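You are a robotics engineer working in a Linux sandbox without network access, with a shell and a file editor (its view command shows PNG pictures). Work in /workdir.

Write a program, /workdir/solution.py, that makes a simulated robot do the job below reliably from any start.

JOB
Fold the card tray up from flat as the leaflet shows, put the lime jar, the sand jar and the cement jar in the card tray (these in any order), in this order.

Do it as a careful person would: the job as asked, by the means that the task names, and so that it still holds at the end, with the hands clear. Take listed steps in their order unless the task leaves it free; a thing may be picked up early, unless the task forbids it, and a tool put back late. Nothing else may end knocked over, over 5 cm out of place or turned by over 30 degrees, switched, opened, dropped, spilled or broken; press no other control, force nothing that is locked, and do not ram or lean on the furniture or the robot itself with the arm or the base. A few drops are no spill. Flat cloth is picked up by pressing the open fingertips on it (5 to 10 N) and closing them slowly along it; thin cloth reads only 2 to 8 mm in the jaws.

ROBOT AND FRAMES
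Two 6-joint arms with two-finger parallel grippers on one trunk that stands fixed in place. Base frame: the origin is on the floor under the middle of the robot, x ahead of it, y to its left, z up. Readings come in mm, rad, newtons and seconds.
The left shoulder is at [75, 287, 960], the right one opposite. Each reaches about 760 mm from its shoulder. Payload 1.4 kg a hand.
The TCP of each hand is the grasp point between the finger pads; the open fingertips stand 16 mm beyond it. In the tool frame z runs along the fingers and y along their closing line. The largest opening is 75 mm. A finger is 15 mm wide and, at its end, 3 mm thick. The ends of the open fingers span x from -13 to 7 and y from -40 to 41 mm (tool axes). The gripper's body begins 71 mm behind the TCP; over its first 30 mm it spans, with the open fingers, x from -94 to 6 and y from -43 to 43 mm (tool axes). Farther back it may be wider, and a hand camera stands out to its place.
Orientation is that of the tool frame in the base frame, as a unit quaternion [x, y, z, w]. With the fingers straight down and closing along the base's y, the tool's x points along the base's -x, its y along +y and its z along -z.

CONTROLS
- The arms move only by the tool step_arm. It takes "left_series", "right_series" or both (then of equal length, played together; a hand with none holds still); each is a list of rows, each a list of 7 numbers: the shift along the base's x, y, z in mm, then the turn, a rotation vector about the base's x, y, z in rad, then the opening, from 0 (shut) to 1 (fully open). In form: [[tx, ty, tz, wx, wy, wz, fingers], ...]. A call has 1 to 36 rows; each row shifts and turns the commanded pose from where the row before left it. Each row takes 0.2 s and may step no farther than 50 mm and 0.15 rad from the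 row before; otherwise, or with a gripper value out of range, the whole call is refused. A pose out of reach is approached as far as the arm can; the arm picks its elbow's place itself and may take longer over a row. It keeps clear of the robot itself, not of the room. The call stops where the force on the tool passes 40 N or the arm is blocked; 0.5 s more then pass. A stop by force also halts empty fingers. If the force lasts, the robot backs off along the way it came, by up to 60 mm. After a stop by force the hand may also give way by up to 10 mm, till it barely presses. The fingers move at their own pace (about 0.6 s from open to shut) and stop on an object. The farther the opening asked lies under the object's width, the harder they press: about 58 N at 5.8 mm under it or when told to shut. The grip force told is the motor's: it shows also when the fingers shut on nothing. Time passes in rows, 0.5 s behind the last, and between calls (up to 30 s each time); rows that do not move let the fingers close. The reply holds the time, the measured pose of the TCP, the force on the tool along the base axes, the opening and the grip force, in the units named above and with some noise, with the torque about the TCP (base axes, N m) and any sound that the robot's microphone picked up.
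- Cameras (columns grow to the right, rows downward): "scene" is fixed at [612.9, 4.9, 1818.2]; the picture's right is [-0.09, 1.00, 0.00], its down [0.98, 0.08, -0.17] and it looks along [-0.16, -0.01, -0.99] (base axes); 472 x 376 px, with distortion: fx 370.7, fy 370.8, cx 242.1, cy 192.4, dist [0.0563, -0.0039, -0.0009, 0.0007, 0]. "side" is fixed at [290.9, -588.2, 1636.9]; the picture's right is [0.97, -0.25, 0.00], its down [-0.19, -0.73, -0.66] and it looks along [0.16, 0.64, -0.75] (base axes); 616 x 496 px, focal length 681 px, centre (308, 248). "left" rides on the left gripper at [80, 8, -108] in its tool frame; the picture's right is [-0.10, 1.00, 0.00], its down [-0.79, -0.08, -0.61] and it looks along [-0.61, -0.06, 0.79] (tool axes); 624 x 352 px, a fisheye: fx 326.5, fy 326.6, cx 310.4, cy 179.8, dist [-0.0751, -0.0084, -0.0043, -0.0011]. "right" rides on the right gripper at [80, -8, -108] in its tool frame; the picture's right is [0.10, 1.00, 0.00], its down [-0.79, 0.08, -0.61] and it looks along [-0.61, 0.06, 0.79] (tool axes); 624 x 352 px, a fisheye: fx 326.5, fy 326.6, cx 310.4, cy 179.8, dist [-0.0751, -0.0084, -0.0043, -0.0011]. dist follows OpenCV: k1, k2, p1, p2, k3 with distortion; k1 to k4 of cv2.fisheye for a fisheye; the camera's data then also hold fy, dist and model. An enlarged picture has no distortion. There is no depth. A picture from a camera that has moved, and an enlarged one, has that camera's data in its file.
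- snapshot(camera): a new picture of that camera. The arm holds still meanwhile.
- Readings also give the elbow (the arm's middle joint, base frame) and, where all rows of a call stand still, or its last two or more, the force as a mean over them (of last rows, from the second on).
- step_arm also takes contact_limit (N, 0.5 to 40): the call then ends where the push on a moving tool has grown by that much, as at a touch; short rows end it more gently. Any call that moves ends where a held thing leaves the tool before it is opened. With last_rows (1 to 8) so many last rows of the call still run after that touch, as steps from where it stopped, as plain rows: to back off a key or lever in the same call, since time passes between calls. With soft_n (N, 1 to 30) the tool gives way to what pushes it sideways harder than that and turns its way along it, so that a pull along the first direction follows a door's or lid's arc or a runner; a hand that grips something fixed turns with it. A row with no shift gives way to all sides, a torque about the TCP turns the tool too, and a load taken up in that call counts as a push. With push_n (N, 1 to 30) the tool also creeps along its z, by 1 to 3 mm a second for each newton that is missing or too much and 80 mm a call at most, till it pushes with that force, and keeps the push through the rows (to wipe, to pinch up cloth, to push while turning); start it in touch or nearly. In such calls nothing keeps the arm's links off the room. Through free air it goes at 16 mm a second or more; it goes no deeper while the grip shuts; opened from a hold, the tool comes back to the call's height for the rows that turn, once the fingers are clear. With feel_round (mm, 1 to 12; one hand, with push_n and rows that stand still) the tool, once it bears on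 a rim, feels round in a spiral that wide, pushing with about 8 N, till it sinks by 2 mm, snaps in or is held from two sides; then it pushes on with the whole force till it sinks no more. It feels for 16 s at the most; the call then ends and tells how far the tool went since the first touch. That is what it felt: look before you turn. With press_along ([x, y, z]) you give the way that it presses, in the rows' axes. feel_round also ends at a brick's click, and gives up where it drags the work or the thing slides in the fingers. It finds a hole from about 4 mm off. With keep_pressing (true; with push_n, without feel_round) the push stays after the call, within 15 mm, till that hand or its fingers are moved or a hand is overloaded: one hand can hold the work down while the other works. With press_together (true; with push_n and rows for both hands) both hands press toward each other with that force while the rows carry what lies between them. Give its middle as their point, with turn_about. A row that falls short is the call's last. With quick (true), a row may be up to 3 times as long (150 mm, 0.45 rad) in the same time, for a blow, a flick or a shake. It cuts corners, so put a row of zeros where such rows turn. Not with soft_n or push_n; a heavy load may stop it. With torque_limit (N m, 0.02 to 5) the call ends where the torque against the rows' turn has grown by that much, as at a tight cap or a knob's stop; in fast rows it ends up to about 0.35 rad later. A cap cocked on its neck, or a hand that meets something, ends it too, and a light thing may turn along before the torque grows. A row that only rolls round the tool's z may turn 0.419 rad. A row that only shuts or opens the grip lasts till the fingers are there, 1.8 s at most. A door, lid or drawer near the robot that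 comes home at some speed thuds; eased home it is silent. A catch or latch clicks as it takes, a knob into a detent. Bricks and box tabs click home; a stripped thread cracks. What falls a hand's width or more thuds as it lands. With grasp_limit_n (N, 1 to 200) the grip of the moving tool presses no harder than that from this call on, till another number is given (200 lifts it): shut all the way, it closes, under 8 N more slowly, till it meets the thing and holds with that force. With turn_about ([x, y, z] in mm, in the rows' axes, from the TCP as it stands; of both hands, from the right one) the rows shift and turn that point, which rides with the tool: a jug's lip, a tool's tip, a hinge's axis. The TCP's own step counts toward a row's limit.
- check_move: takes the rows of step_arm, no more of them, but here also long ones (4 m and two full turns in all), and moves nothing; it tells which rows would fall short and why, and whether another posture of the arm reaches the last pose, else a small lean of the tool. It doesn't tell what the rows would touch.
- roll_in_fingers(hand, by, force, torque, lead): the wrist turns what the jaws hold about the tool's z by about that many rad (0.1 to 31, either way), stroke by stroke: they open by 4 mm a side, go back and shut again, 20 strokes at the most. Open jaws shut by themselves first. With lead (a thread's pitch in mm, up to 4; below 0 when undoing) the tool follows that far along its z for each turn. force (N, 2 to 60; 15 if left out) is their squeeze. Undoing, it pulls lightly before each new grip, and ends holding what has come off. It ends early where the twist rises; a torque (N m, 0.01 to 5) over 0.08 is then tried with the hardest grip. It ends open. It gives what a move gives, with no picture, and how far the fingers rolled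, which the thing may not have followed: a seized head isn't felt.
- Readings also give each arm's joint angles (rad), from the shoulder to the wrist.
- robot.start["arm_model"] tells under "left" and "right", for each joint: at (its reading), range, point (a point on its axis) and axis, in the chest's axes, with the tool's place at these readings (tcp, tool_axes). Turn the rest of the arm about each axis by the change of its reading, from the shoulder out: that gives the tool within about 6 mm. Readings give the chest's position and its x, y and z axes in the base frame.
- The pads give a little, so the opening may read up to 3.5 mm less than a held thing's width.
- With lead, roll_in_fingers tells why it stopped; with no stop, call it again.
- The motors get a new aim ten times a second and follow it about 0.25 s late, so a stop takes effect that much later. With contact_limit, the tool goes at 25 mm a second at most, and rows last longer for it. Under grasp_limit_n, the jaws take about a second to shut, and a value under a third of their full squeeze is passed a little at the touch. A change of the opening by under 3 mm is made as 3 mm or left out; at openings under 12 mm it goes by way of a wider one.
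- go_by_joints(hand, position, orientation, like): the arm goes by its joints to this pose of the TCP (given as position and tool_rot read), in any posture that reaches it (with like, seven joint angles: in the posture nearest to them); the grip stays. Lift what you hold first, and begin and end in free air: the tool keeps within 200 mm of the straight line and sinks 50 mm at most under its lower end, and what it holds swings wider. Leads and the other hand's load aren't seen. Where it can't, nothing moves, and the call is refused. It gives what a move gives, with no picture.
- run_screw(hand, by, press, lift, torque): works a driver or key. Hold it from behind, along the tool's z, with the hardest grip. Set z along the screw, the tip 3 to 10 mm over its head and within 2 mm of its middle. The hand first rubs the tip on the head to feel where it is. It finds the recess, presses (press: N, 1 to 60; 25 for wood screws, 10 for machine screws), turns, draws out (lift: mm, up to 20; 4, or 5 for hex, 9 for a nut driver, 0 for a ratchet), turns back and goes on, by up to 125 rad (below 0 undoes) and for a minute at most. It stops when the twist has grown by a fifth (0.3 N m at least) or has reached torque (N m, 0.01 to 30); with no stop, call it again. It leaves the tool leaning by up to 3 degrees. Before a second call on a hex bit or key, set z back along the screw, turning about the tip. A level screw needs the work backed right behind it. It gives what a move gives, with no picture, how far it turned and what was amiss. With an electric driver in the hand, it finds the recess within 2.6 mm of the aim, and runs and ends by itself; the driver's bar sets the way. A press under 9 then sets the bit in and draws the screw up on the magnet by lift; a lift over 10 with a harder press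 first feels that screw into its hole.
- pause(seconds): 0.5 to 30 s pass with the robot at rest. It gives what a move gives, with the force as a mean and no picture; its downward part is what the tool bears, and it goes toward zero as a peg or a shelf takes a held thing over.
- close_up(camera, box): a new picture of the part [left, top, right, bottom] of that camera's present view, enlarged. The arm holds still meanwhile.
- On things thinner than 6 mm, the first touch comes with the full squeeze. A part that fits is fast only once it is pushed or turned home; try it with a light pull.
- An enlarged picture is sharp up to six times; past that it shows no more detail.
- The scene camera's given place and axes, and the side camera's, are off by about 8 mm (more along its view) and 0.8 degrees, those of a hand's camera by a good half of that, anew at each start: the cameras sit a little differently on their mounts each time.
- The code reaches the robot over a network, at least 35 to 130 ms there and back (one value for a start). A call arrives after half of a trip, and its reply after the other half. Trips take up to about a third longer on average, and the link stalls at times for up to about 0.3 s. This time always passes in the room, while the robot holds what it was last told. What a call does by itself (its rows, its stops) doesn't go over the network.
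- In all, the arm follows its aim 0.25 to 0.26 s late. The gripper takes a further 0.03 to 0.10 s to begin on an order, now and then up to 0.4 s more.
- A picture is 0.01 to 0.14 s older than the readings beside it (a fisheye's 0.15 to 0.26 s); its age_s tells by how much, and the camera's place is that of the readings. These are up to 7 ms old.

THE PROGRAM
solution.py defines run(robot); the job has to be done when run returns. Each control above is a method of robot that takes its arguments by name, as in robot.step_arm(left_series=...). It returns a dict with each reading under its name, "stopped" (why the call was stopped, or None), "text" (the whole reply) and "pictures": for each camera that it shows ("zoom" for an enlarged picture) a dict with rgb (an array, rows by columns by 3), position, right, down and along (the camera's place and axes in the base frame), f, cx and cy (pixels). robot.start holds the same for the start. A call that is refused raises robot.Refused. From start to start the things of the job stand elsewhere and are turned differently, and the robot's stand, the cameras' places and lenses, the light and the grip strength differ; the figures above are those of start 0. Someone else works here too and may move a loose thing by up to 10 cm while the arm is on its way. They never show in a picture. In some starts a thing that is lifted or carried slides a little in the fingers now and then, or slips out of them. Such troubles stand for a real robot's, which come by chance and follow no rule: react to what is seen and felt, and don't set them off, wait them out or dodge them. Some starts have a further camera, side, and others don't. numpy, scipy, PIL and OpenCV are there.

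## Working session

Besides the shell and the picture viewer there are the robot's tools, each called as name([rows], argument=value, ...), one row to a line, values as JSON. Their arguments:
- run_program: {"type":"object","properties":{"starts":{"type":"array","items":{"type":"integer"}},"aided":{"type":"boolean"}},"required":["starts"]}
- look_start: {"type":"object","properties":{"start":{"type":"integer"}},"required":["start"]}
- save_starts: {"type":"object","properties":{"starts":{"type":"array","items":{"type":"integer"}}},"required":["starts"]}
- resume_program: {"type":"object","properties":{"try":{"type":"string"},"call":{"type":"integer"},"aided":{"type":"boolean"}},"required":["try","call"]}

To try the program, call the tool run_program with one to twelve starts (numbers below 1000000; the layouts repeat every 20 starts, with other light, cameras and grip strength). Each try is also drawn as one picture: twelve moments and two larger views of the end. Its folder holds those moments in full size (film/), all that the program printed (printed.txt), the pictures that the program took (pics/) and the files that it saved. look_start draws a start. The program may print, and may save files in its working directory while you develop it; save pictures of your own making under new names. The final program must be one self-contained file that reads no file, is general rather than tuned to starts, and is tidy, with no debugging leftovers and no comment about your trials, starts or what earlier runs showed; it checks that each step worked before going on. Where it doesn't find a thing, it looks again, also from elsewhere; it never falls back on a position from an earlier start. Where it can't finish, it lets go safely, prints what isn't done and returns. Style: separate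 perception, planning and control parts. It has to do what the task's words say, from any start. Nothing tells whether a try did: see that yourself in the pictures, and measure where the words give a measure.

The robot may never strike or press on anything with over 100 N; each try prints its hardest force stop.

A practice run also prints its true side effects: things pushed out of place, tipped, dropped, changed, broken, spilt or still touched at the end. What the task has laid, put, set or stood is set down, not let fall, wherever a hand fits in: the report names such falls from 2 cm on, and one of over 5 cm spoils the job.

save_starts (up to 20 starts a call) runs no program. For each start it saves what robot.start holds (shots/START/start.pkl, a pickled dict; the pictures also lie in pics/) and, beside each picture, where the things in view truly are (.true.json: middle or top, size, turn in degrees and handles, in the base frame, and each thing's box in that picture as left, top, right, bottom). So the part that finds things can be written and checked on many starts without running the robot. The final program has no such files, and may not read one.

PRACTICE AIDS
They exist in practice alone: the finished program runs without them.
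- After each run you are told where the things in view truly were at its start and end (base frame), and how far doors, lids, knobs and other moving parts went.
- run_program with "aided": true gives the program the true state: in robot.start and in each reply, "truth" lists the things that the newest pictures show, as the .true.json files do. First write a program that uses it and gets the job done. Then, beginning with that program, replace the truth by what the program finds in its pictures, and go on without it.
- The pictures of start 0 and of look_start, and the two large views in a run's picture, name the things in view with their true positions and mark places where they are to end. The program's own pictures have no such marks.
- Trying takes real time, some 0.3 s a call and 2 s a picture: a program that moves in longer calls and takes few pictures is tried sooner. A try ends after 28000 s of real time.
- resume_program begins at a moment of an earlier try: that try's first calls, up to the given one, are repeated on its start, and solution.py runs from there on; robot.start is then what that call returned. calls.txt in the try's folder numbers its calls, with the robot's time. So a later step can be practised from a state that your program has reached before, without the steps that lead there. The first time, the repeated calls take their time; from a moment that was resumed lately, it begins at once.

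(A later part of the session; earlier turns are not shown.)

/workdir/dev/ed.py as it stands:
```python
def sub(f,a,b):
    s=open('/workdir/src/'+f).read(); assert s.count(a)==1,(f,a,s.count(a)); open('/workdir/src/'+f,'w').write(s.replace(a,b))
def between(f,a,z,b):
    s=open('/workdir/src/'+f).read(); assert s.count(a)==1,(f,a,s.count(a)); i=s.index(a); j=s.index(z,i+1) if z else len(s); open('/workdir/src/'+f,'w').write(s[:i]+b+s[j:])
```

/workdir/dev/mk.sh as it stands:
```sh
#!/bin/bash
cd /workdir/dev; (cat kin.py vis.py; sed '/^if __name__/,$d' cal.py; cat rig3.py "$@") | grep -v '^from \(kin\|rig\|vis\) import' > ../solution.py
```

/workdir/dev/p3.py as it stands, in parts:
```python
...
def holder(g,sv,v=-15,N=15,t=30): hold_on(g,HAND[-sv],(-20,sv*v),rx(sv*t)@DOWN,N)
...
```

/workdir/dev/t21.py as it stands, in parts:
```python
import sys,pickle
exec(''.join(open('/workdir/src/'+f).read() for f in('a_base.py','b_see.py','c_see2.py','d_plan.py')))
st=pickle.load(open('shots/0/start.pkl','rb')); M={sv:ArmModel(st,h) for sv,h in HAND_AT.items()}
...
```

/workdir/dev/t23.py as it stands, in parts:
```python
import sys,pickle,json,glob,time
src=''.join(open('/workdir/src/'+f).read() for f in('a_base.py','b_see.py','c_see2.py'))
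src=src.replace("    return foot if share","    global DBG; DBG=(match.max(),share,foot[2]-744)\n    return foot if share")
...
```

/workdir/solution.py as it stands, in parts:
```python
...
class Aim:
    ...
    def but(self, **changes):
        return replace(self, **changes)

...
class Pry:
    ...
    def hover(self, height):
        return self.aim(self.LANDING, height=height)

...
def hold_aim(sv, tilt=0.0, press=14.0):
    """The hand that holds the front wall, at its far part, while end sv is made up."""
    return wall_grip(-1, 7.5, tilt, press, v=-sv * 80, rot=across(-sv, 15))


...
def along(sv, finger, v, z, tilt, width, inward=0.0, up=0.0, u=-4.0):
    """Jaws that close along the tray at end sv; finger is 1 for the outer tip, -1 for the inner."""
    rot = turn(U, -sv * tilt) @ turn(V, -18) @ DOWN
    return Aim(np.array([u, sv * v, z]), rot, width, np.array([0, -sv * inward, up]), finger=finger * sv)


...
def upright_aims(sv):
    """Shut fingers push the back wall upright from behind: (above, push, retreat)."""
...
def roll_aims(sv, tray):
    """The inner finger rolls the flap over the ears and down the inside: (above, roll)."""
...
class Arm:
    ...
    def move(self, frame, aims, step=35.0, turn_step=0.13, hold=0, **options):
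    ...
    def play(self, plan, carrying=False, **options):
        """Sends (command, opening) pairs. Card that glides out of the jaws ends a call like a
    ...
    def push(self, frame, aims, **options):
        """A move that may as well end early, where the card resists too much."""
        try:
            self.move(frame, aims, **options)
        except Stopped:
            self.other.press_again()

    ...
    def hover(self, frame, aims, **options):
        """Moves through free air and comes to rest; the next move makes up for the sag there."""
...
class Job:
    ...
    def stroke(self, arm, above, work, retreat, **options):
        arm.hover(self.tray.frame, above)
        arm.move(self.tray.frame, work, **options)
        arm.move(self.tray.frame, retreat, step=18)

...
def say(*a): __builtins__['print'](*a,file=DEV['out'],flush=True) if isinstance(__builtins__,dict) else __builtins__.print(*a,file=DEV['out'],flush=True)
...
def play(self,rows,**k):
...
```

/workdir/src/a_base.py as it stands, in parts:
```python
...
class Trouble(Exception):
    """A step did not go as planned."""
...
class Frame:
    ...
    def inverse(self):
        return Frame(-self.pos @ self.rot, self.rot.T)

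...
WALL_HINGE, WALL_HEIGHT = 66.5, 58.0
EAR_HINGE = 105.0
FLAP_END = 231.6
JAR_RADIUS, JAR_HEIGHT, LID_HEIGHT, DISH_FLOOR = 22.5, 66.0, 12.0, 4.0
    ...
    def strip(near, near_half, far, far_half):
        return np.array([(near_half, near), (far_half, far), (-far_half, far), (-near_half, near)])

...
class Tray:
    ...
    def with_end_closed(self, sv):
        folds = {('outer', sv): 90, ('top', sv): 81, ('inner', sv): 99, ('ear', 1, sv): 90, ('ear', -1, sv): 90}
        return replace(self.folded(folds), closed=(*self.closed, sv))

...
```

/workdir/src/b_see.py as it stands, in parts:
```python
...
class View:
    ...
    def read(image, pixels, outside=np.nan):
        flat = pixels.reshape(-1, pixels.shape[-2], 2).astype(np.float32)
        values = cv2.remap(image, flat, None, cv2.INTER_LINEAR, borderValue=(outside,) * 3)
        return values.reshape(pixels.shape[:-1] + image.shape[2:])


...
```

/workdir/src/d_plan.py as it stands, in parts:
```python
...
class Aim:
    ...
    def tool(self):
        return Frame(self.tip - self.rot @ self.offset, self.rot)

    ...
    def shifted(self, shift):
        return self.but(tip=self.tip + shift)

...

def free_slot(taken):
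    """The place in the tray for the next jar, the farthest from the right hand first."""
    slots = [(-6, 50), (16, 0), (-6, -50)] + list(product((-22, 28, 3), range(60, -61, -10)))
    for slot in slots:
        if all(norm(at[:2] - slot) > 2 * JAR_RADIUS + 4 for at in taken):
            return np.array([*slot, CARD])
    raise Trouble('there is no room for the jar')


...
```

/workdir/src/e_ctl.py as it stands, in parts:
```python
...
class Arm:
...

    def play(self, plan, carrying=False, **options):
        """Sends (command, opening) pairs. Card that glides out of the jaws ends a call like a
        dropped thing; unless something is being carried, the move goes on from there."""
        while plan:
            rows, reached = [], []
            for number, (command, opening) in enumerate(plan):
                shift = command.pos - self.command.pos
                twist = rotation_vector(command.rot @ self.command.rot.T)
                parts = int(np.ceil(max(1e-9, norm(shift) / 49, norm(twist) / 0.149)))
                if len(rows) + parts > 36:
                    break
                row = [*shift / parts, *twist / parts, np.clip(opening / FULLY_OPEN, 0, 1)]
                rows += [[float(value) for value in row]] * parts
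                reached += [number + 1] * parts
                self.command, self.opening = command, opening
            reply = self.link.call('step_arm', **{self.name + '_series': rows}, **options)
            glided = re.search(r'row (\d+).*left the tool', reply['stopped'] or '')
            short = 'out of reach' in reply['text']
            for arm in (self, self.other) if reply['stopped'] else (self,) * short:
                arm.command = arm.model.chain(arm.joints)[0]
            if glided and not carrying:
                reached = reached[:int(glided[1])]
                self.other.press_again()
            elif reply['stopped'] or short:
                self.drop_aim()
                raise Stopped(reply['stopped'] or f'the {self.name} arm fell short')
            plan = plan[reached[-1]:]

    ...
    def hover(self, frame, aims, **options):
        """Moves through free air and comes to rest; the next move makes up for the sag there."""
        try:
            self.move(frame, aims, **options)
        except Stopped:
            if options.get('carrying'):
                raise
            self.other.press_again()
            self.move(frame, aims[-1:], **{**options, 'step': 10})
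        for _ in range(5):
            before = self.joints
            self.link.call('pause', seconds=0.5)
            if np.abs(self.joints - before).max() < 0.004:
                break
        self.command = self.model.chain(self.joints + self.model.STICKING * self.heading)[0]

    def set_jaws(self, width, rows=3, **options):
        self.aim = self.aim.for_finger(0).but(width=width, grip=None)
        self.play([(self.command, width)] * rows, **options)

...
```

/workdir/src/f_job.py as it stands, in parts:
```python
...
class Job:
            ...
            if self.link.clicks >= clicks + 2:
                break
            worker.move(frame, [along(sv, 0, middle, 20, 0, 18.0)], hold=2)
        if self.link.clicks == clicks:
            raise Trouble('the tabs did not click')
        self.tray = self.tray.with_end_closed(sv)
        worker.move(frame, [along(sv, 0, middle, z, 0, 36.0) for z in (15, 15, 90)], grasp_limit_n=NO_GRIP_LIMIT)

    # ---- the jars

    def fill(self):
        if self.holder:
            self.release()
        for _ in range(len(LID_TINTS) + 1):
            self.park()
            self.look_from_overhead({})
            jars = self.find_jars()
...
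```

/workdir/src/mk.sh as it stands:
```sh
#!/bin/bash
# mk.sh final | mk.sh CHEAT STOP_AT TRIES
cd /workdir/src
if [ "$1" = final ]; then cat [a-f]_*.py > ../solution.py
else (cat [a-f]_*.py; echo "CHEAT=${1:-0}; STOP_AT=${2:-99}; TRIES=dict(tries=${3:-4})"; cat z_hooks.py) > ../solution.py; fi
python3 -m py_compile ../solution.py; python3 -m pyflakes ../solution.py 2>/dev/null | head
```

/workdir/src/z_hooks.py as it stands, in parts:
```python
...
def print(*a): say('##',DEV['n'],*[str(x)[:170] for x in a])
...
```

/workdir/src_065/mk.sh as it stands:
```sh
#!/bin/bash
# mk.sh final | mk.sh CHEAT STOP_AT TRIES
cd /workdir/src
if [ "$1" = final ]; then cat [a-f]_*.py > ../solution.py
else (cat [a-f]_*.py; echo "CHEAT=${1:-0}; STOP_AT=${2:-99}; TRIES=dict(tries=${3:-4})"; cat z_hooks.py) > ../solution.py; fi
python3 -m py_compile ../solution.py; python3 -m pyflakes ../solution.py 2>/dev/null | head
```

```bash
cd /workdir && cat > dev/rf.sh <<'E'
#!/bin/bash
# rf.sh RUN N: first N roll_flap lines of each close_end
for d in /workdir/runs/$1*; do echo "-- $(basename $d)"; python3 - $d ${2:-6} ${3:-9} <<'P'
import sys,re
n=0;c=0
for l in open(sys.argv[1]+'/out.txt'):
    if l.startswith('= '): n=0;c+=1; print(l.strip()) if c<=int(sys.argv[3]) else 0
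    if c>int(sys.argv[3]): break
    if 'heard' in l: print('   ',l.strip())
    if ' roll_flap ' in l:
        n+=1; w=l.split(); s=w[3]
        if 1<n<=int(sys.argv[2]): print('  ',w[1],*w[4:8],w[10],*[x for x in w[11:] if x[:2] in(s+'o',s+'t',s+'i','F=','B=')])
P
done
E
bash dev/rf.sh 067 5 2 | grep -v "^=" | head -90
```

```text
-- 067_start0
   288 [0,-96,24] d[4,-1,9] F[4,6,-3] w18.0/7 [1,-5,0,0] F=90 B=86 ro=90 rt=79 ri=88
   289 [-1,-106,24] d[3,0,6] F[3,8,-1] w13.3/21 [1,-5,0,0] F=90 B=86 ro=90 rt=71 ri=102
   290 [-1,-107,25] d[3,-1,7] F[0,0,-1] w12.5/7 [1,-5,0,0] F=90 B=86 ro=90 rt=71 ri=104
   291 [0,-106,21] d[4,0,11] F[-1,-1,-12] w12.8/8 [1,-5,0,0] F=90 B=86 ro=90 rt=71 ri=104
   340 [-6,-108,40] d[-2,-13,25] F[2,2,-13] w27.0/51 [3,7,0,0] F=90 B=87 ro=24 rt=143 ri=-23
   341 [-6,-117,40] d[-2,-11,22] F[2,1,-12] w27.3/26 [3,7,0,0] F=89 B=87 ro=22 rt=138 ri=-17
   342 [-6,-117,40] d[-2,-11,22] F[2,1,-10] w28.1/10 [3,7,0,0] F=90 B=88 ro=21 rt=130 ri=-6
   343 [-5,-122,25] d[-1,-6,15] F[0,0,-16] w31.3/8 [3,7,0,0] F=90 B=88? rt=131 ri=4
-- 067_start1
   369 [-61,76,10] d[2,0,1] F[-1,1,-17] w2.2/55 [0,-2,0,0] F=91 B=86
   369 [-2,-98,19] d[2,-3,4] F[-1,-1,0] w17.3/0 [0,-2,0,0] F=91 B=86 ro=90 rt=70 ri=109
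   370 [-2,-106,19] d[2,-1,1] F[-1,-1,0] w8.9/21 [0,-2,0,0] F=91 B=86 ro=90 rt=69 ri=111
   371 [-2,-106,19] d[2,-1,1] F[-1,-1,0] w8.9/21 [0,-2,0,0] F=91 B=86 ro=90 rt=69 ri=111
   423 [-7,-112,25] d[-3,-17,10] F[-3,-5,-6] w25.2/43 [3,2,1,1] F=90 B=87 ro=-7 rt=81 ri=77
   424 [-7,-120,25] d[-3,-15,7] F[-1,-2,-4] w25.0/21 [3,2,1,1] F=90 B=87 ro=-7 rt=81 ri=79
   425 [-5,-108,24] d[-1,-3,6] F[-1,-1,-1] w9.4/0 [3,3,1,0] F=90 B=87 rt=74 ri=93
   426 [-2,-103,20] d[2,18,10] F[1,-4,-10] w3.6/7 [3,3,1,0] F=91 B=90 ro=8 rt=51 ri=65
-- 067_start11
   299 [-63,76,10] d[5,1,1] F[2,-1,-16] w2.1/56 [0,-3,0,0] F=90 B=86
   299 [-4,-96,19] d[0,-1,4] F[0,0,1] w17.3/1 [0,-3,0,0] F=90 B=86 ro=89 rt=76 ri=95
   300 [-4,-108,18] d[0,-3,0] F[-2,-1,0] w8.8/25 [0,-3,0,0] F=90 B=86 ro=90 rt=74 ri=107
   301 [-4,-108,18] d[0,-3,0] F[-1,-1,0] w8.8/25 [0,-3,0,0] F=90 B=86 ro=90 rt=74 ri=107
    ! 315 heard: click, click
   379 [-7,98,12] d[-3,3,-3] F[4,-2,-2] w17.3/0 [3,3,0,0] F=90 B=88? lo=90 lt=78 li=101
   380 [-61,-73,11] d[2,2,2] F[1,1,-16] w1.9/56 [3,3,1,0] F=90 B=88? ro=90 rt=80 ri=100
   380 [-8,98,12] d[-4,3,-3] F[0,0,-1] w17.3/0 [3,3,1,0] F=90 B=88? lo=90 lt=79 li=100
    ! 381 heard: click, click
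   381 [-8,108,12] d[-4,3,-6] F[-2,1,0] w9.0/22 [3,3,1,0] F=90 B=88? lo=90 lt=80 li=100
-- 067_start15
   281 [-63,75,10] d[2,1,1] F[-1,-2,-16] w2.0/57 [-1,-2,0,0] F=90 B=86
   281 [-3,-95,20] d[1,0,5] F[0,0,0] w17.2/1 [-1,-2,0,0] F=90 B=86 ro=89 rt=76 ri=95
   282 [-4,-108,19] d[0,-3,1] F[-1,-2,0] w8.6/27 [-1,-2,0,0] F=90 B=86 ro=90 rt=71 ri=109
   283 [-4,-108,19] d[0,-3,1] F[-1,-2,-1] w8.6/27 [-1,-2,0,0] F=90 B=86 ro=90 rt=71 ri=109
   333 [-6,-99,11] d[-2,-4,-4] F[-3,-5,1] w16.8/0 [-1,-1,0,0] F=90 B=89 ro=90 rt=79 ri=100
   334 [-5,-107,14] d[-1,-2,-4] F[-1,-2,1] w9.0/28 [-1,-1,0,0] F=90 B=89 ro=90 rt=79 ri=102
   335 [-5,-107,14] d[-1,-2,-4] F[-2,-2,0] w9.0/28 [-1,-1,0,0] F=90 B=89 ro=90 rt=79 ri=102
   336 [-4,-105,15] d[0,3,5] F[-2,-2,-13] w9.0/28 [-1,-1,0,0] F=90 B=89 ro=90 rt=79 ri=102
    ! 339 heard: click, click
-- 067_start17
   450 [-59,78,11] d[2,1,2] F[0,0,-15] w2.0/51 [2,-2,-1,0] F=91 B=86
   450 [-2,-95,22] d[2,0,7] F[0,1,0] w17.0/5 [2,-2,-1,0] F=91 B=86 ro=89 rt=78 ri=91
   451 [-3,-107,22] d[1,-1,4] F[0,0,-1] w8.8/19 [2,-2,-1,0] F=91 B=86 ro=90 rt=70 ri=110
   452 [-3,-107,22] d[1,-1,4] F[2,2,0] w9.2/6 [2,-2,-1,0] F=91 B=86 ro=90 rt=70 ri=110
    ! 453 heard: click, click
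   513 [-65,-73,10] d[2,3,1] F[-1,-1,-16] w2.0/51 [0,3,0,0] F=90 B=88? ro=90 rt=83 ri=97
   513 [-5,100,15] d[-1,5,0] F[0,-1,0] w17.2/0 [0,3,0,0] F=90 B=88? lo=90 lt=78 li=101
   514 [-5,108,16] d[-1,2,-2] F[-2,1,0] w8.8/30 [0,4,0,0] F=90 B=88? lo=90 lt=79 li=102
   515 [-6,108,15] d[-2,3,-3] F[-2,1,0] w8.8/30 [0,4,0,0] F=90 B=88? lo=90 lt=79 li=102
    ! 519 heard: click, click
-- 067_start19
   282 [-64,75,9] d[3,0,0] F[0,1,-15] w2.1/53 [0,-4,0,0] F=90 B=86
   283 [-2,-96,18] d[2,-1,3] F[-2,-2,-1] w17.4/1 [0,-4,0,0] F=90 B=86 ro=89 rt=75 ri=95
   284 [-2,-108,19] d[2,-2,1] F[-1,-1,1] w8.7/26 [0,-4,0,0] F=90 B=86 ro=90 rt=70 ri=110
   285 [-3,-108,19] d[1,-3,1] F[-1,0,0] w8.7/26 [0,-4,0,0] F=90 B=86 ro=90 rt=70 ri=110
    ! 302 heard: click, click
   361 [-64,-71,8] d[0,2,-1] F[1,1,-15] w2.1/53 [0,2,0,0] F=90 B=88? ro=90 rt=80 ri=99
   361 [-5,99,14] d[-1,4,-1] F[-1,0,0] w17.1/0 [0,2,0,0] F=90 B=88? lo=90 lt=79 li=100
    ! 362 heard: click, click
   362 [-6,108,15] d[-2,3,-3] F[-2,-1,0] w9.0/21 [-1,2,0,0] F=90 B=88? lo=90 lt=80 li=100
   363 [-6,108,15] d[-2,2,-3] F[1,-1,0] w9.3/7 [-1,2,0,0] F=90 B=88? lo=90 lt=80 li=100
-- 067_start2
   305 [-61,77,8] d[2,1,-1] F[-1,0,-12] w1.9/60 [0,-3,0,0] F=90 B=86
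   305 [0,-96,23] d[4,-1,8] F[2,3,0] w16.3/5 [0,-3,0,0] F=90 B=86 ro=89 rt=77 ri=93
   306 [-2,-107,23] d[2,-1,5] F[-1,0,-2] w8.9/19 [0,-3,0,0] F=90 B=86 ro=90 rt=70 ri=110
   307 [-2,-107,23] d[2,-1,5] F[-1,-1,-2] w9.2/8 [0,-3,0,0] F=90 B=86 ro=90 rt=70 ri=110
    ! 308 heard: click, click
   370 [-65,-73,10] d[3,2,1] F[2,1,-14] w1.9/60 [-1,3,0,0] F=89 B=88? ro=90 rt=82 ri=97
   370 [-4,97,20] d[0,2,5] F[0,0,0] w16.6/3 [-1,3,0,0] F=89 B=88? lo=89 lt=76 li=95
   371 [-5,108,19] d[-1,3,1] F[-1,0,0] w8.9/22 [-1,3,0,0] F=89 B=88? lo=90 lt=72 li=108
   372 [-5,108,19] d[-1,3,1] F[0,-1,0] w9.2/8 [-1,3,0,0] F=89 B=88? lo=90 lt=72 li=108
    ! 373 heard: click, click
-- 067_start3
   314 [-60,79,13] d[8,1,4] F[-1,-3,-16] w1.9/59 [3,-2,0,0] F=90 B=86
   314 [-3,-95,15] d[1,0,0] F[1,-1,0] w17.4/1 [3,-2,0,0] F=90 B=86 ro=89 rt=76 ri=96
   315 [-4,-108,16] d[0,-2,-2] F[-2,-3,1] w8.6/37 [3,-2,0,0] F=90 B=86 ro=90 rt=70 ri=110
   316 [-4,-108,16] d[0,-2,-2] F[-3,-3,0] w8.6/38 [3,-2,0,0] F=90 B=86 ro=90 rt=70 ri=110
   372 [-5,-101,12] d[-1,-6,-3] F[-6,-8,0] w17.3/1 [2,-4,-1,0] F=90 B=86 ro=8 rt=83 ri=101
   373 [-4,-107,15] d[0,-2,-3] F[-1,0,0] w2.4/33 [2,-4,-1,0] F=90 B=84 ro=13 rt=78 ri=98
   374 [-4,-107,15] d[0,-2,-3] F[0,0,-1] w2.4/33 [2,-4,-1,0] F=90 B=84 ro=13 rt=77 ri=98
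   375 [-4,-104,15] d[0,3,5] F[-2,-3,-11] w2.2/33 [2,-4,-1,0] F=90 B=84 ro=13 rt=75 ri=96
```

```bash
cd /workdir && grep "^= " runs/067_start{0,1,3}/out.txt | head -12; bash src/mk.sh 0 99 1; cat >> solution.py <<'E'
def EXP(job):
    sv=-1; w=job.arms[sv]
    job.holder.move(job.held_frame, [hold_aim(sv).but(moment=0.1 * V)])
    job.stroke(w, *upright_aims(sv), step=6, hold=3)
    frame=job.tray.frame
    above, roll = roll_aims(sv, job.tray)
    w.hover(frame, above); w.move(frame, roll, step=6)
    middle=105.5
    w.push(frame, [along(sv, 0, middle, 18, 0, 0.0)], hold=7, grasp_limit_n=22)
    def jaws(c,**k):
        w.play([(w.command,c)]*3,**k); say('    cmd',c,k)
    for c in (8.0,8.6,9.2):
        jaws(0,grasp_limit_n=200); jaws(c)
    jaws(6); jaws(9); jaws(5.8); jaws(8.9)
    jaws(8.4); jaws(8.0)
    jaws(18); jaws(0,grasp_limit_n=7); jaws(0,grasp_limit_n=12); jaws(0,grasp_limit_n=20);jaws(0,grasp_limit_n=7)
    jaws(18,grasp_limit_n=200); jaws(8.4); jaws(18); jaws(7.8)
E
```

```text
runs/067_start0/out.txt:= 278 close_end -1
runs/067_start0/out.txt:= 332 close_end -1
runs/067_start1/out.txt:= 359 close_end -1
runs/067_start1/out.txt:= 414 close_end -1
runs/067_start1/out.txt:= 473 close_end -1
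runs/067_start3/out.txt:= 304 close_end -1
runs/067_start3/out.txt:= 363 close_end -1
```

resume_program(try="067_start3", call=304, aided=true)

```text
start 3: the program ran to its end; ended at 551 s after 31 calls; force stops 0; side effects: keep box front is still touched; keep box right side is still touched; keep box right inner is still touched; picture: runs/068_start3/film.png
truly, at the start (base frame, mm): card tray middle [415.0, 230.0, 741.0], turned -90.0 degrees; lime jar middle [515.0, -83.0, 777.0], turned 91.0 degrees; card tray inside top [419.0, 230.0, 743.0], turned -90.0 degrees; sand jar middle [433.0, -84.0, 777.0], turned 91.0 degrees; cement jar middle [351.0, -85.0, 777.0], turned 91.0 degrees; jar tray middle [433.0, -84.0, 745.0], turned 91.0 degrees; card tray right inner wall middle [415.0, 28.0, 741.0], turned to 0.0 degrees (shut 90.0, open 0.0); card tray right front ear middle [321.0, 95.0, 741.0], turned to 0.0 degrees (shut 90.0, open 0.0); card tray front wall middle [319.0, 230.0, 741.0], turned to 0.0 degrees (shut 90.0, open 0.0); card tray right wall top middle [415.0, 60.0, 741.0], turned to 0.0 degrees (shut 90.0, open 0.0); card tray right outer wall middle [415.0, 92.0, 741.0], turned to 0.0 degrees (shut 90.0, open 0.0); card tray left front ear middle [321.0, 365.0, 741.0], turned to 0.0 degrees (shut 90.0, open 0.0); card tray right back ear middle [509.0, 95.0, 741.0], turned to 0.0 degrees (shut 90.0, open 0.0); card tray back wall middle [511.0, 230.0, 741.0], turned to 0.0 degrees (shut 90.0, open 0.0); card tray left outer wall middle [415.0, 368.0, 741.0], turned to 0.0 degrees (shut 90.0, open 0.0); card tray left wall top middle [415.0, 400.0, 741.0], turned to 0.0 degrees (shut 90.0, open 0.0)
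truly, at the end (base frame, mm): card tray middle [363.0, 248.0, 742.0], turned -89.0 degrees; lime jar middle [515.0, -83.0, 777.0], turned 91.0 degrees; card tray inside top [367.0, 248.0, 743.0], turned -89.0 degrees; sand jar middle [433.0, -84.0, 777.0], turned 91.0 degrees; cement jar middle [351.0, -85.0, 777.0], turned 91.0 degrees; card tray right inner wall middle [364.0, 146.0, 772.0], turned to 99.6 degrees (shut 90.0, open 0.0); card tray right outer wall middle [365.0, 139.0, 771.0], turned to 89.8 degrees (shut 90.0, open 0.0); card tray right wall top middle [364.0, 143.0, 800.0], turned to 80.8 degrees (shut 90.0, open 0.0); card tray right front ear middle [328.0, 142.0, 769.0], turned to 89.6 degrees (shut 90.0, open 0.0); card tray right back ear middle [402.0, 143.0, 770.0], turned to 89.6 degrees (shut 90.0, open 0.0); card tray left front ear middle [294.0, 381.0, 769.0], turned to 0.1 degrees (shut 90.0, open 0.0); card tray front wall middle [296.0, 247.0, 771.0], turned to 90.0 degrees (shut 90.0, open 0.0); card tray left outer wall middle [361.0, 385.0, 742.0], turned to 0.4 degrees (shut 90.0, open 0.0); card tray left wall top middle [360.0, 418.0, 742.0], turned to -0.1 degrees (shut 90.0, open 0.0); card tray back wall middle [430.0, 249.0, 771.0], turned to 87.9 degrees (shut 90.0, open 0.0); card tray left inner wall middle [360.0, 449.0, 742.0], turned to -0.1 degrees (shut 90.0, open 0.0)
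truly, parts that move: card tray right inner wall turns from 90 (shut) to 0 (open) degrees: 0 at the start, -0.1 to 106.3 on the way, 99.6 at the end; card tray right front ear turns from 90 (shut) to 0 (open) degrees: 0 at the start, 0 to 148.7 on the way, 89.6 at the end; card tray front wall turns from 90 (shut) to 0 (open) degrees: 0 at the start, 0 to 127.4 on the way, 90 at the end; card tray right wall top turns from 90 (shut) to 0 (open) degrees: 0 at the start, -0.1 to 84.6 on the way, 80.8 at the end; card tray right outer wall turns from 90 (shut) to 0 (open) degrees: 0 at the start, 0 to 91.1 on the way, 89.8 at the end; card tray left front ear turns from 90 (shut) to 0 (open) degrees: 0 at the start, 0 to 0.1 on the way, 0.1 at the end; card tray right back ear turns from 90 (shut) to 0 (open) degrees: 0 at the start, -43.4 to 143.9 on the way, 89.6 at the end; card tray back wall turns from 90 (shut) to 0 (open) degrees: 0 at the start, 0 to 152.8 on the way, 87.9 at the end
```

```bash
cd /workdir && cat > dev/x.sh <<'E'
#!/bin/bash
grep -v "^resumed" /workdir/runs/$1*/out.txt | sed 's/ [lr][fb]e=[-0-9?]*//g; s/| tray//' | cut -c1-${2:-130}
E
bash dev/x.sh 068 | sed 's/^ \. //; s/EXP r//; s/jaws r//' | awk '/cmd/{print p, $0; p=""; next} {if(p)print p; p=$0}' | tail -32
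```

```text
305 EXP l [-61,78,13] d[8,1,4] F[2,0,-12] w1.9/59  [3,-2,0,0] F=90 B=79 ro=47 rt=21
306  [99,-93,79] d[-1,-1,1] F[4,4,0] w0.0/43  [3,-2,0,0] F=90 B=79 ro=47 rt=21
308  [75,-92,39] d[0,0,-3] F[-3,-2,0] w0.0/43  [3,-3,0,0] F=90 B=92 ro=45 rt=21
309  [84,-91,129] d[4,1,-1] F[2,4,3] w0.0/43  [3,-3,0,0] F=90 B=86 ro=45 rt=21
310  [-1,-189,94] d[3,0,2] F[-3,-1,-2] w56.3/0  [3,-3,0,0] F=90 B=86? ro=45 rt=21
313  [-5,-95,20] d[-1,0,5] F[-3,-6,-2] w17.1/9  [3,-2,0,0] F=90 B=86 ro=90 rt=76 ri=93
314  [-4,-109,20] d[0,-3,2] F[-1,-2,0] w8.8/27  [3,-2,0,0] F=90 B=86 ro=90 rt=74 ri=106
315  [-4,-108,20] d[0,-3,2] F[-1,-2,0] w8.8/27  [3,-2,0,0] F=90 B=86 ro=90 rt=74 ri=106     cmd 0 {'grasp_limit_n': 200}
316  [-4,-108,20] d[0,-3,2] F[-1,-2,-1] w8.8/27  [3,-2,0,0] F=90 B=86 ro=90 rt=74 ri=106     cmd 8.0 {}
317  [-4,-108,20] d[0,-3,2] F[-1,-2,-1] w8.8/27  [3,-2,0,0] F=90 B=86 ro=90 rt=74 ri=106     cmd 0 {'grasp_limit_n': 200}
318  [-4,-108,20] d[0,-3,2] F[-1,-2,-1] w8.8/27  [3,-2,0,0] F=90 B=86 ro=90 rt=74 ri=106     cmd 8.6 {}
319  [-4,-109,20] d[0,-3,2] F[0,-2,-2] w8.8/28  [3,-2,0,0] F=90 B=86 ro=90 rt=74 ri=106     cmd 0 {'grasp_limit_n': 200}
320  [-3,-109,17] d[1,-4,-1] F[6,8,0] w9.0/30  [3,-2,0,0] F=90 B=86 ro=90 rt=78 ri=102     cmd 9.2 {}
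321  [-3,-108,18] d[1,-2,0] F[2,4,0] w8.8/29  [3,-2,0,0] F=90 B=86 ro=90 rt=78 ri=102     cmd 6 {}
322  [-4,-107,20] d[0,-1,2] F[-4,-6,-1] w9.9/2  [3,-2,0,0] F=90 B=86 ro=90 rt=79 ri=101     cmd 9 {}
323  [-3,-108,20] d[1,-3,2] F[-2,-1,0] w8.8/30  [3,-2,0,0] F=90 B=86 ro=90 rt=80 ri=101     cmd 5.8 {}
  ! 324 heard: click, click
324  [-2,-108,19] d[2,-3,1] F[2,4,0] w8.5/59  [3,-2,0,0] F=90 B=86 ro=90 rt=80 ri=100     cmd 8.9 {}
325  [-2,-108,20] d[2,-2,2] F[4,6,0] w9.4/6  [3,-2,0,0] F=90 B=88 ro=90 rt=80 ri=100     cmd 8.4 {}
326  [-3,-107,20] d[1,-2,2] F[-1,-3,-1] w8.8/35  [3,-2,0,0] F=90 B=88 ro=90 rt=80 ri=100     cmd 8.0 {}
327  [-3,-107,21] d[1,-1,3] F[1,3,-1] w17.8/0  [3,-2,0,0] F=90 B=88 ro=90 rt=80 ri=99     cmd 18 {}
328  [-2,-108,19] d[2,-2,1] F[-1,-3,0] w9.0/20  [3,-2,0,0] F=90 B=88 ro=90 rt=81 ri=100     cmd 0 {'grasp_limit_n': 7}
329  [-2,-107,19] d[2,-2,1] F[-2,-3,-1] w9.0/20  [3,-2,0,0] F=90 B=88 ro=90 rt=81 ri=100     cmd 0 {'grasp_limit_n': 12}
330  [-2,-107,19] d[2,-2,1] F[-2,-3,0] w9.0/20  [3,-2,0,0] F=90 B=88 ro=90 rt=81 ri=100     cmd 0 {'grasp_limit_n': 20}
331  [-2,-107,19] d[2,-2,1] F[-2,-3,0] w9.0/20  [3,-2,0,0] F=90 B=88 ro=90 rt=81 ri=100     cmd 0 {'grasp_limit_n': 7}
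332  [-3,-108,18] d[1,-2,0] F[1,3,0] w17.9/0  [3,-2,0,0] F=90 B=88 ro=90 rt=80 ri=99     cmd 18 {'grasp_limit_n': 200}
333  [-2,-108,18] d[2,-2,0] F[1,4,1] w9.3/8  [3,-2,0,0] F=90 B=88 ro=90 rt=81 ri=100     cmd 8.4 {}
334  [-2,-107,20] d[2,-1,2] F[1,3,-1] w18.2/0  [3,-2,0,0] F=90 B=88 ro=90 rt=80 ri=99     cmd 18 {}
335  [-1,-108,20] d[3,-2,2] F[0,-1,0] w8.8/36  [3,-2,0,0] F=90 B=88 ro=90 rt=81 ri=100     cmd 7.8 {}
```

```bash
cd /workdir && python3 - <<'E'
exec(open('dev/ed.py').read())
between('f_job.py','''        middle = 105.5
''','''        if self.link.clicks == clicks''','''        middle, gap = 105.5, 8.7
        for _ in range(6):
            worker.push(frame, [along(sv, 0, middle, 20, 0, gap)], hold=3)
            middle, squeeze = abs(frame.inverse()(worker.tool((-1, 0, 16)))[1]), worker.grip_force
            worker.push(frame, [along(sv, 0, middle, 9, 0, gap, up=-min(3 + 1.3 * squeeze, 20))], step=4, hold=3)
            worker.push(frame, [along(sv, 0, middle, 12, 0, gap)])
            if self.link.clicks >= clicks + 2:
                break
            gap += 0.4 * (squeeze > 13) - 0.3 * (squeeze < 5)
            worker.move(frame, [along(sv, 0, middle, z, 0, 16.0) for z in (14, 20)], hold=2)
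''')
E
bash src/mk.sh 0 7 1
```

```text
(no output)
```

resume_program(try="067_start3", call=304, aided=true)

```text
start 3: the program ran to its end; ended at 532 s after 21 calls; force stops 0; side effects: keep box front is still touched; picture: runs/069_start3/film.png
truly, at the start (base frame, mm): card tray middle [415.0, 230.0, 741.0], turned -90.0 degrees; lime jar middle [515.0, -83.0, 777.0], turned 91.0 degrees; card tray inside top [419.0, 230.0, 743.0], turned -90.0 degrees; sand jar middle [433.0, -84.0, 777.0], turned 91.0 degrees; cement jar middle [351.0, -85.0, 777.0], turned 91.0 degrees; jar tray middle [433.0, -84.0, 745.0], turned 91.0 degrees; card tray right inner wall middle [415.0, 28.0, 741.0], turned to 0.0 degrees (shut 90.0, open 0.0); card tray right front ear middle [321.0, 95.0, 741.0], turned to 0.0 degrees (shut 90.0, open 0.0); card tray front wall middle [319.0, 230.0, 741.0], turned to 0.0 degrees (shut 90.0, open 0.0); card tray right wall top middle [415.0, 60.0, 741.0], turned to 0.0 degrees (shut 90.0, open 0.0); card tray right outer wall middle [415.0, 92.0, 741.0], turned to 0.0 degrees (shut 90.0, open 0.0); card tray left front ear middle [321.0, 365.0, 741.0], turned to 0.0 degrees (shut 90.0, open 0.0); card tray right back ear middle [509.0, 95.0, 741.0], turned to 0.0 degrees (shut 90.0, open 0.0); card tray back wall middle [511.0, 230.0, 741.0], turned to 0.0 degrees (shut 90.0, open 0.0); card tray left outer wall middle [415.0, 368.0, 741.0], turned to 0.0 degrees (shut 90.0, open 0.0); card tray left wall top middle [415.0, 400.0, 741.0], turned to 0.0 degrees (shut 90.0, open 0.0)
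truly, at the end (base frame, mm): card tray middle [363.0, 248.0, 742.0], turned -89.0 degrees; lime jar middle [515.0, -83.0, 777.0], turned 91.0 degrees; card tray inside top [367.0, 248.0, 743.0], turned -89.0 degrees; sand jar middle [433.0, -84.0, 777.0], turned 91.0 degrees; cement jar middle [351.0, -85.0, 777.0], turned 91.0 degrees; card tray left front ear middle [294.0, 381.0, 769.0], turned to 0.1 degrees (shut 90.0, open 0.0); card tray front wall middle [297.0, 247.0, 771.0], turned to 89.6 degrees (shut 90.0, open 0.0); card tray left outer wall middle [360.0, 386.0, 742.0], turned to 0.5 degrees (shut 90.0, open 0.0); card tray left wall top middle [360.0, 418.0, 742.0], turned to -0.1 degrees (shut 90.0, open 0.0); card tray left inner wall middle [359.0, 450.0, 742.0], turned to -0.1 degrees (shut 90.0, open 0.0); card tray left back ear middle [437.0, 383.0, 769.0], turned to -16.8 degrees (shut 90.0, open 0.0); card tray back wall middle [431.0, 250.0, 771.0], turned to 87.7 degrees (shut 90.0, open 0.0); card tray right front ear middle [329.0, 142.0, 770.0], turned to 89.6 degrees (shut 90.0, open 0.0); card tray right inner wall middle [366.0, 147.0, 772.0], turned to 98.8 degrees (shut 90.0, open 0.0); card tray right wall top middle [366.0, 143.0, 800.0], turned to 80.4 degrees (shut 90.0, open 0.0); card tray right outer wall middle [366.0, 140.0, 771.0], turned to 89.6 degrees (shut 90.0, open 0.0)
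truly, parts that move: card tray right inner wall turns from 90 (shut) to 0 (open) degrees: 0 at the start, 0 to 111.6 on the way, 98.8 at the end; card tray right front ear turns from 90 (shut) to 0 (open) degrees: 0 at the start, 0 to 89.7 on the way, 89.6 at the end; card tray front wall turns from 90 (shut) to 0 (open) degrees: 0 at the start, 0 to 89.9 on the way, 89.6 at the end; card tray right wall top turns from 90 (shut) to 0 (open) degrees: 0 at the start, 0 to 89.5 on the way, 80.4 at the end; card tray right outer wall turns from 90 (shut) to 0 (open) degrees: 0 at the start, 0 to 90.1 on the way, 89.6 at the end; card tray left front ear turns from 90 (shut) to 0 (open) degrees: 0 at the start, 0 to 0.1 on the way, 0.1 at the end; card tray right back ear turns from 90 (shut) to 0 (open) degrees: 0 at the start, 0 to 89.7 on the way, 89.6 at the end; card tray back wall turns from 90 (shut) to 0 (open) degrees: 0 at the start, 0 to 92 on the way, 87.7 at the end
```

resume_program(try="067_start0", call=278, aided=true)

```text
start 0: the program ran to its end; ended at 483 s after 20 calls; force stops 1, the hardest at 40 N; side effects: keep box front is still touched; picture: runs/070_start0/film.png
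truly, at the start (base frame, mm): card tray middle [418.0, 129.0, 741.0], turned -87.0 degrees; lime jar middle [477.0, -167.0, 777.0], turned -102.0 degrees; card tray inside top [422.0, 129.0, 743.0], turned -87.0 degrees; sand jar middle [557.0, -183.0, 777.0], turned -102.0 degrees; cement jar middle [637.0, -199.0, 777.0], turned -102.0 degrees; card tray front wall middle [322.0, 124.0, 741.0], turned to 0.0 degrees (shut 90.0, open 0.0); card tray right front ear middle [331.0, -11.0, 741.0], turned to 0.0 degrees (shut 90.0, open 0.0); card tray left front ear middle [317.0, 258.0, 741.0], turned to 0.0 degrees (shut 90.0, open 0.0); card tray right outer wall middle [425.0, -9.0, 741.0], turned to 0.0 degrees (shut 90.0, open 0.0); card tray left outer wall middle [411.0, 266.0, 741.0], turned to 0.0 degrees (shut 90.0, open 0.0); card tray right wall top middle [427.0, -41.0, 741.0], turned to 0.0 degrees (shut 90.0, open 0.0); card tray left wall top middle [409.0, 298.0, 741.0], turned to 0.0 degrees (shut 90.0, open 0.0); card tray right inner wall middle [428.0, -73.0, 741.0], turned to 0.0 degrees (shut 90.0, open 0.0); card tray back wall middle [514.0, 133.0, 741.0], turned to 0.0 degrees (shut 90.0, open 0.0); card tray left inner wall middle [408.0, 330.0, 741.0], turned to 0.0 degrees (shut 90.0, open 0.0); card tray right back ear middle [519.0, -1.0, 741.0], turned to 0.0 degrees (shut 90.0, open 0.0)
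truly, at the end (base frame, mm): card tray middle [358.0, 168.0, 742.0], turned -90.0 degrees; lime jar middle [477.0, -167.0, 777.0], turned -102.0 degrees; card tray inside top [362.0, 168.0, 743.0], turned -90.0 degrees; sand jar middle [557.0, -183.0, 777.0], turned -102.0 degrees; cement jar middle [637.0, -199.0, 777.0], turned -102.0 degrees; card tray left front ear middle [291.0, 302.0, 769.0], turned to -0.1 degrees (shut 90.0, open 0.0); card tray front wall middle [292.0, 168.0, 771.0], turned to 90.8 degrees (shut 90.0, open 0.0); card tray left outer wall middle [358.0, 305.0, 742.0], turned to 0.8 degrees (shut 90.0, open 0.0); card tray left wall top middle [358.0, 338.0, 742.0], turned to -0.1 degrees (shut 90.0, open 0.0); card tray left inner wall middle [358.0, 369.0, 743.0], turned to -0.1 degrees (shut 90.0, open 0.0); card tray left back ear middle [434.0, 301.0, 769.0], turned to -17.9 degrees (shut 90.0, open 0.0); card tray back wall middle [425.0, 168.0, 771.0], turned to 87.8 degrees (shut 90.0, open 0.0); card tray right front ear middle [322.0, 63.0, 769.0], turned to 89.6 degrees (shut 90.0, open 0.0); card tray right inner wall middle [358.0, 66.0, 772.0], turned to 95.6 degrees (shut 90.0, open 0.0); card tray right wall top middle [358.0, 62.0, 800.0], turned to 83.7 degrees (shut 90.0, open 0.0); card tray right outer wall middle [358.0, 59.0, 771.0], turned to 89.5 degrees (shut 90.0, open 0.0)
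truly, parts that move: card tray front wall turns from 90 (shut) to 0 (open) degrees: 0 at the start, 0 to 129.4 on the way, 90.8 at the end; card tray right front ear turns from 90 (shut) to 0 (open) degrees: 0 at the start, -0.1 to 148.4 on the way, 89.6 at the end; card tray left front ear turns from 90 (shut) to 0 (open) degrees: 0 at the start, -0.1 to 0.2 on the way, -0.1 at the end; card tray right outer wall turns from 90 (shut) to 0 (open) degrees: 0 at the start, 0 to 91.2 on the way, 89.5 at the end; card tray left outer wall turns from 90 (shut) to 0 (open) degrees: 0 at the start, 0 to 0.9 on the way, 0.8 at the end; card tray right wall top turns from 90 (shut) to 0 (open) degrees: 0 at the start, -0.3 to 84.2 on the way, 83.7 at the end; card tray left wall top turns from 90 (shut) to 0 (open) degrees: 0 at the start, -0.1 to 0 on the way, -0.1 at the end; card tray right inner wall turns from 90 (shut) to 0 (open) degrees: 0 at the start, -0.2 to 110 on the way, 95.6 at the end
```

```bash
cd /workdir && bash dev/rf.sh 069 16; bash dev/rf.sh 070 16
```

```text
-- 069_start3
= 304 close_end -1
   315 [-60,78,13] d[8,1,4] F[-1,-3,-17] w1.9/59 [3,-2,0,0] F=90 B=86
   315 [-3,-96,18] d[1,-1,3] F[0,0,-1] w17.4/1 [3,-2,0,0] F=90 B=86 ro=89 rt=74 ri=96
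   316 [-3,-108,17] d[1,-3,-3] F[-2,-3,0] w9.0/13 [3,-2,0,0] F=90 B=86 ro=90 rt=68 ri=112
    ! 317 heard: click, click
   318 [-60,79,13] d[8,2,4] F[-1,0,-18] w1.9/59 [3,-2,0,0] F=90 B=86
   319 [-4,-105,18] d[0,3,9] F[3,1,-22] w8.5/59 [3,-2,0,0] F=90 B=86 ro=90 rt=81 ri=100
   320 [-4,-107,16] d[0,1,4] F[5,9,-1] w8.5/59 [3,-2,0,0] F=90 B=87 ro=90 rt=81 ri=100
   321 [-6,-109,79] d[-2,-1,-11] F[-5,-7,0] w36.5/0 [3,-2,0,0] F=90 B=88 ro=90 rt=80 ri=99
-- 070_start0
= 278 close_end -1
   288 [-62,74,10] d[0,0,1] F[-1,0,-15] w2.0/58 [1,-4,0,0] F=91 B=86
   288 [-1,-96,23] d[3,-1,8] F[-1,0,0] w16.5/11 [1,-4,0,0] F=91 B=86 ro=90 rt=77 ri=93
   289 [-2,-108,23] d[2,-2,3] F[-1,0,-1] w9.0/15 [1,-4,0,0] F=91 B=86 ro=90 rt=70 ri=110
    ! 290 heard: click, click
   291 [-63,74,10] d[0,0,1] F[-2,0,-18] w2.0/58 [1,-4,0,0] F=91 B=87
   292 [-4,-105,9] d[0,2,0] F[-1,-2,-22] w8.4/58 [1,-4,0,0] F=91 B=87 ro=90 rt=84 ri=96
   293 [-3,-109,7] d[1,-1,-5] F[-1,-1,1] w8.4/58 [1,-4,0,0] F=91 B=87 ro=90 rt=84 ri=96
   294 [-7,-113,83] d[-3,-5,-7] F[-1,1,1] w36.5/0 [1,-4,0,0] F=91 B=88 ro=90 rt=84 ri=96
```

```bash
cd /workdir && python3 - <<'E'
exec(open('dev/ed.py').read())
between('f_job.py','''        middle, gap = 105.5, 8.7
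''','''    # ---- the jars''','''        for gap in (8.7, 9.1, 8.7, 9.5, 8.3, 9.1):
            worker.push(frame, seat_aims(sv, gap), step=4, holding=True)
            worker.set_jaws(16)
            if self.link.clicks >= clicks + 2:
                break
            worker.move(frame, [along(sv, 0, END_WALL, 20, 0, 16.0)], hold=2)
        if self.link.clicks == clicks:
            raise Trouble('the tabs did not click')
        self.tray = self.tray.with_end_closed(sv)
        worker.move(frame, [along(sv, 0, END_WALL, z, 0, 36.0) for z in (15, 15, 90)])

''')
sub('d_plan.py','def free_slot(','''def seat_aims(sv, gap):
    """Jaws that only just pinch the doubled end wall slide down it, and draw its tabs into their slots."""
    pinch, down = along(sv, 0, END_WALL, 20, 0, 16.0).but(grip=gap), -11 * Z
    return [pinch] * 4 + [pinch.shifted(down).but(force=-18 * Z)] * 4 + [pinch.shifted(down + 3 * Z)]


def free_slot(''')
sub('a_base.py','''EAR_HINGE = 105.0
''','''EAR_HINGE, END_WALL = 105.0, 106.5
''')
for f in('e_ctl.py','f_job.py'):
    s=open('src/'+f).read().replace('carrying=','holding=').replace("not carrying","not holding").replace("get('carrying')","get('holding')").replace('unless something is being carried,','unless it is meant to be holding on,'); open('src/'+f,'w').write(s)
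E
grep -n "carrying" src/*.py; bash src/mk.sh 0 99 4; for s in 1 17; do grep -A3 "calibrate the left" runs/067_start$s/out.txt | cut -c1-200 | head -8; done; sed -n '/== .* back wall/,/== .* front wall/p' runs/067_start17/out.txt | grep -v "raise_wall l .*,1[3-9]\] d" | sed 's/ rbe=.*//' | cut -c1-110 | head -48
```

```text
== 7 calibrate the left arm t 6.6
L 51 [356,163,5]  | err [-2.7 -0.4  0. ] 
## 51 calibrate the left arm: too few views of the blank lying still
L 59 [357,163,5]  | err [-2.4 -0.4  0. ] 
L 102 [357,163,5]  | err [-2.2 -0.5  0. ] 
cal 12 [0.7 0.6 0.7 0.5 0.5 0.6 0.5 2.9 0.6 0.8 0.6 0.4] tips 2 zero [-0.1 -0.9 -0.  -0.6 -1.2  3.1] mount [-0.5 -1.1  1.2 -0.2  0.   0.3] sh [ 5.9 -6.   1.5  0.  -0.7  0. ]
== 7 calibrate the left arm t 6.8
L 54 [482,187,0]  | err [ 2.  -0.5 -0. ] 
## 54 calibrate the left arm: too few views of the blank lying still
L 61 [482,187,0]  | err [ 2.1 -0.7 -0. ] 
L 103 [482,187,0]  | err [ 1.6 -0.6 -0. ] 
cal 12 [0.4 0.7 0.4 0.4 0.6 0.5 0.6 0.4 0.5 0.3 0.5 0.5] tips 1 zero [-0.1  0.2 -0.9  0.1  0.2  3. ] mount [-3.9  8.3 -5.5 -0.1 -0.  -0.1] sh [17.7  7.2 -3.2  0.1 -1.   0. ]
== 156 fold up the back wall t 177.3
L 160 [465,178,0]  | err [-0.5 -1.4 -0.4] 
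 . 161 slide_nearer l [-20,-1,16] d[0,-1,-1] F[0,0,0] w59.0/0 | tray [0,1,0,0] 
 . 163 slide_nearer l [-22,0,8] d[-2,0,5] F[2,-2,-12] w58.8/0 | tray [0,1,0,0] 
 . 164 slide_nearer l [-22,-2,15] d[-2,-2,0] F[1,0,1] w59.0/0 | tray [10,-1,-1,0] 
L 168 [406,178,-1]  | err [ 0.5  1.4 -0.5] 
 . 171 raise_wall l [62,-2,7] d[3,-2,4] F[1,2,-23] w69.2/0 | tray [-1,-1,1,0] 
 . 172 pry_wall l [76,-2,5] d[9,-2,2] F[1,0,-19] w53.2/5 | tray [1,-1,0,0] 
 . 173 pry_wall l [74,-4,7] d[7,-4,4] F[-4,0,-13] w51.2/0 | tray [1,-1,0,0] 
 . 174 pry_wall l [70,-1,5] d[3,-1,2] F[4,-1,-8] w69.8/0 | tray [-2,0,0,0] 
 . 175 pry_wall l [69,1,4] d[2,1,1] F[8,-3,-4] w70.0/0 | tray [-2,0,0,0] 
 . 176 pry_wall l [72,-1,16] d[4,-1,4] F[4,-2,0] w70.0/0 | tray [-2,0,0,0] 
L 179 [404,178,-1]  | err [0.  0.4 0.1] 
 . 182 raise_wall l [59,-1,8] d[0,-1,5] F[5,0,-22] w69.2/0 | tray [0,0,0,0] 
 . 183 pry_wall l [75,-1,6] d[8,-1,3] F[3,-1,-19] w53.4/2 | tray [0,0,0,0] 
 . 184 pry_wall l [60,-1,7] d[-7,-1,4] F[6,-2,-4] w70.0/0 | tray [-1,0,1,0] 
 . 185 pry_wall l [56,0,9] d[-4,0,-3] F[-3,2,2] w70.0/0 | tray [-1,0,1,0] 
L 188 [404,177,-1]  | err [ 0.6 -0.3 -0.8] 
 . 191 raise_wall l [59,-1,8] d[0,-1,5] F[9,-1,-21] w69.2/0 | tray [-1,0,1,0] 
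 . 192 pry_wall l [76,-1,5] d[9,-1,2] F[3,-1,-20] w53.0/0 | tray [0,0,1,0] 
 . 193 pry_wall l [58,0,9] d[-9,0,6] F[-3,2,-3] w69.6/0 | tray [-1,0,1,0] 
 . 194 pry_wall l [53,1,10] d[-5,1,-2] F[-8,2,2] w69.8/0 | tray [-3,0,1,0] 
L 197 [401,177,-1]  | err [-0.2 -0.1 -0.6] 
 . 200 raise_wall l [59,0,10] d[0,0,7] F[5,0,-23] w69.0/0 | tray [0,0,1,0] 
 . 201 pry_wall l [74,0,8] d[7,0,5] F[5,0,-20] w53.6/0 | tray [0,0,1,0] 
 . 202 pry_wall l [67,2,5] d[0,2,2] F[6,-2,-5] w70.0/0 | tray [4,0,1,0] 
 . 203 pry_wall l [66,1,11] d[-1,1,-1] F[3,-1,-1] w70.2/0 | tray [4,0,1,0] 
L 207 [405,177,-1]  | err [-0.3 -0.4 -0.5] 
 . 210 raise_wall l [61,-2,8] d[2,-2,5] F[5,0,-21] w69.6/0 | tray [0,0,1,0] 
 . 211 pry_wall l [77,-2,6] d[10,-2,3] F[2,1,-19] w53.4/6 | tray [2,0,1,0] 
 . 212 pry_wall l [75,-6,7] d[8,-6,4] F[-4,0,-13] w51.2/0 | tray [2,0,1,0] 
 . 213 pry_wall l [69,-1,5] d[2,-1,2] F[3,-1,-5] w69.4/0 | tray [-3,1,1,0] 
 . 214 pry_wall l [67,0,5] d[0,0,2] F[6,-2,-4] w69.6/0 | tray [-3,1,1,0] 
 . 215 pry_wall l [68,1,12] d[0,1,0] F[4,-2,0] w69.6/0 | tray [-3,1,1,0] 
L 218 [402,178,-1]  | err [-0.4 -0.2 -0.6] 
 . 221 raise_wall l [58,-1,10] d[-1,-1,7] F[7,-1,-23] w69.0/0 | tray [0,0,1,0] 
 . 222 pry_wall l [75,0,8] d[8,0,5] F[6,-1,-20] w51.6/0 | tray [0,0,1,0] 
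 . 223 pry_wall l [66,1,6] d[-1,1,3] F[-4,2,-4] w70.2/0 | tray [4,0,1,0] 
 . 224 pry_wall l [66,0,12] d[1,0,0] F[4,-1,-1] w70.4/0 | tray [4,0,1,0] 
L 227 [406,178,-1]  | err [ 0.  -0.5 -0.5] 
 . 230 raise_wall l [60,-3,8] d[1,-3,5] F[2,0,-22] w69.6/0 | tray [0,1,1,0] 
 . 231 pry_wall l [76,-1,6] d[9,-1,3] F[3,-1,-20] w52.2/0 | tray [1,1,1,0] 
 . 232 pry_wall l [67,0,7] d[0,0,4] F[3,-1,-3] w70.4/0 | tray [0,1,1,0] 
 . 233 pry_wall l [68,-1,11] d[1,-1,-1] F[8,-3,-1] w70.4/0 | tray [0,1,1,0] 
L 237 [407,178,-1]  | err [ 0.3 -0.3 -0.6] 
 . 240 raise_wall l [61,-2,8] d[2,-2,5] F[4,0,-22] w69.6/0 | tray [0,0,1,0] 
 . 241 pry_wall l [75,-2,6] d[8,-2,3] F[2,-1,-19] w53.6/4 | tray [1,0,1,0] 
 . 242 pry_wall l [67,0,6] d[0,0,3] F[5,-1,-3] w70.0/0 | tray [0,0,1,0] 
```

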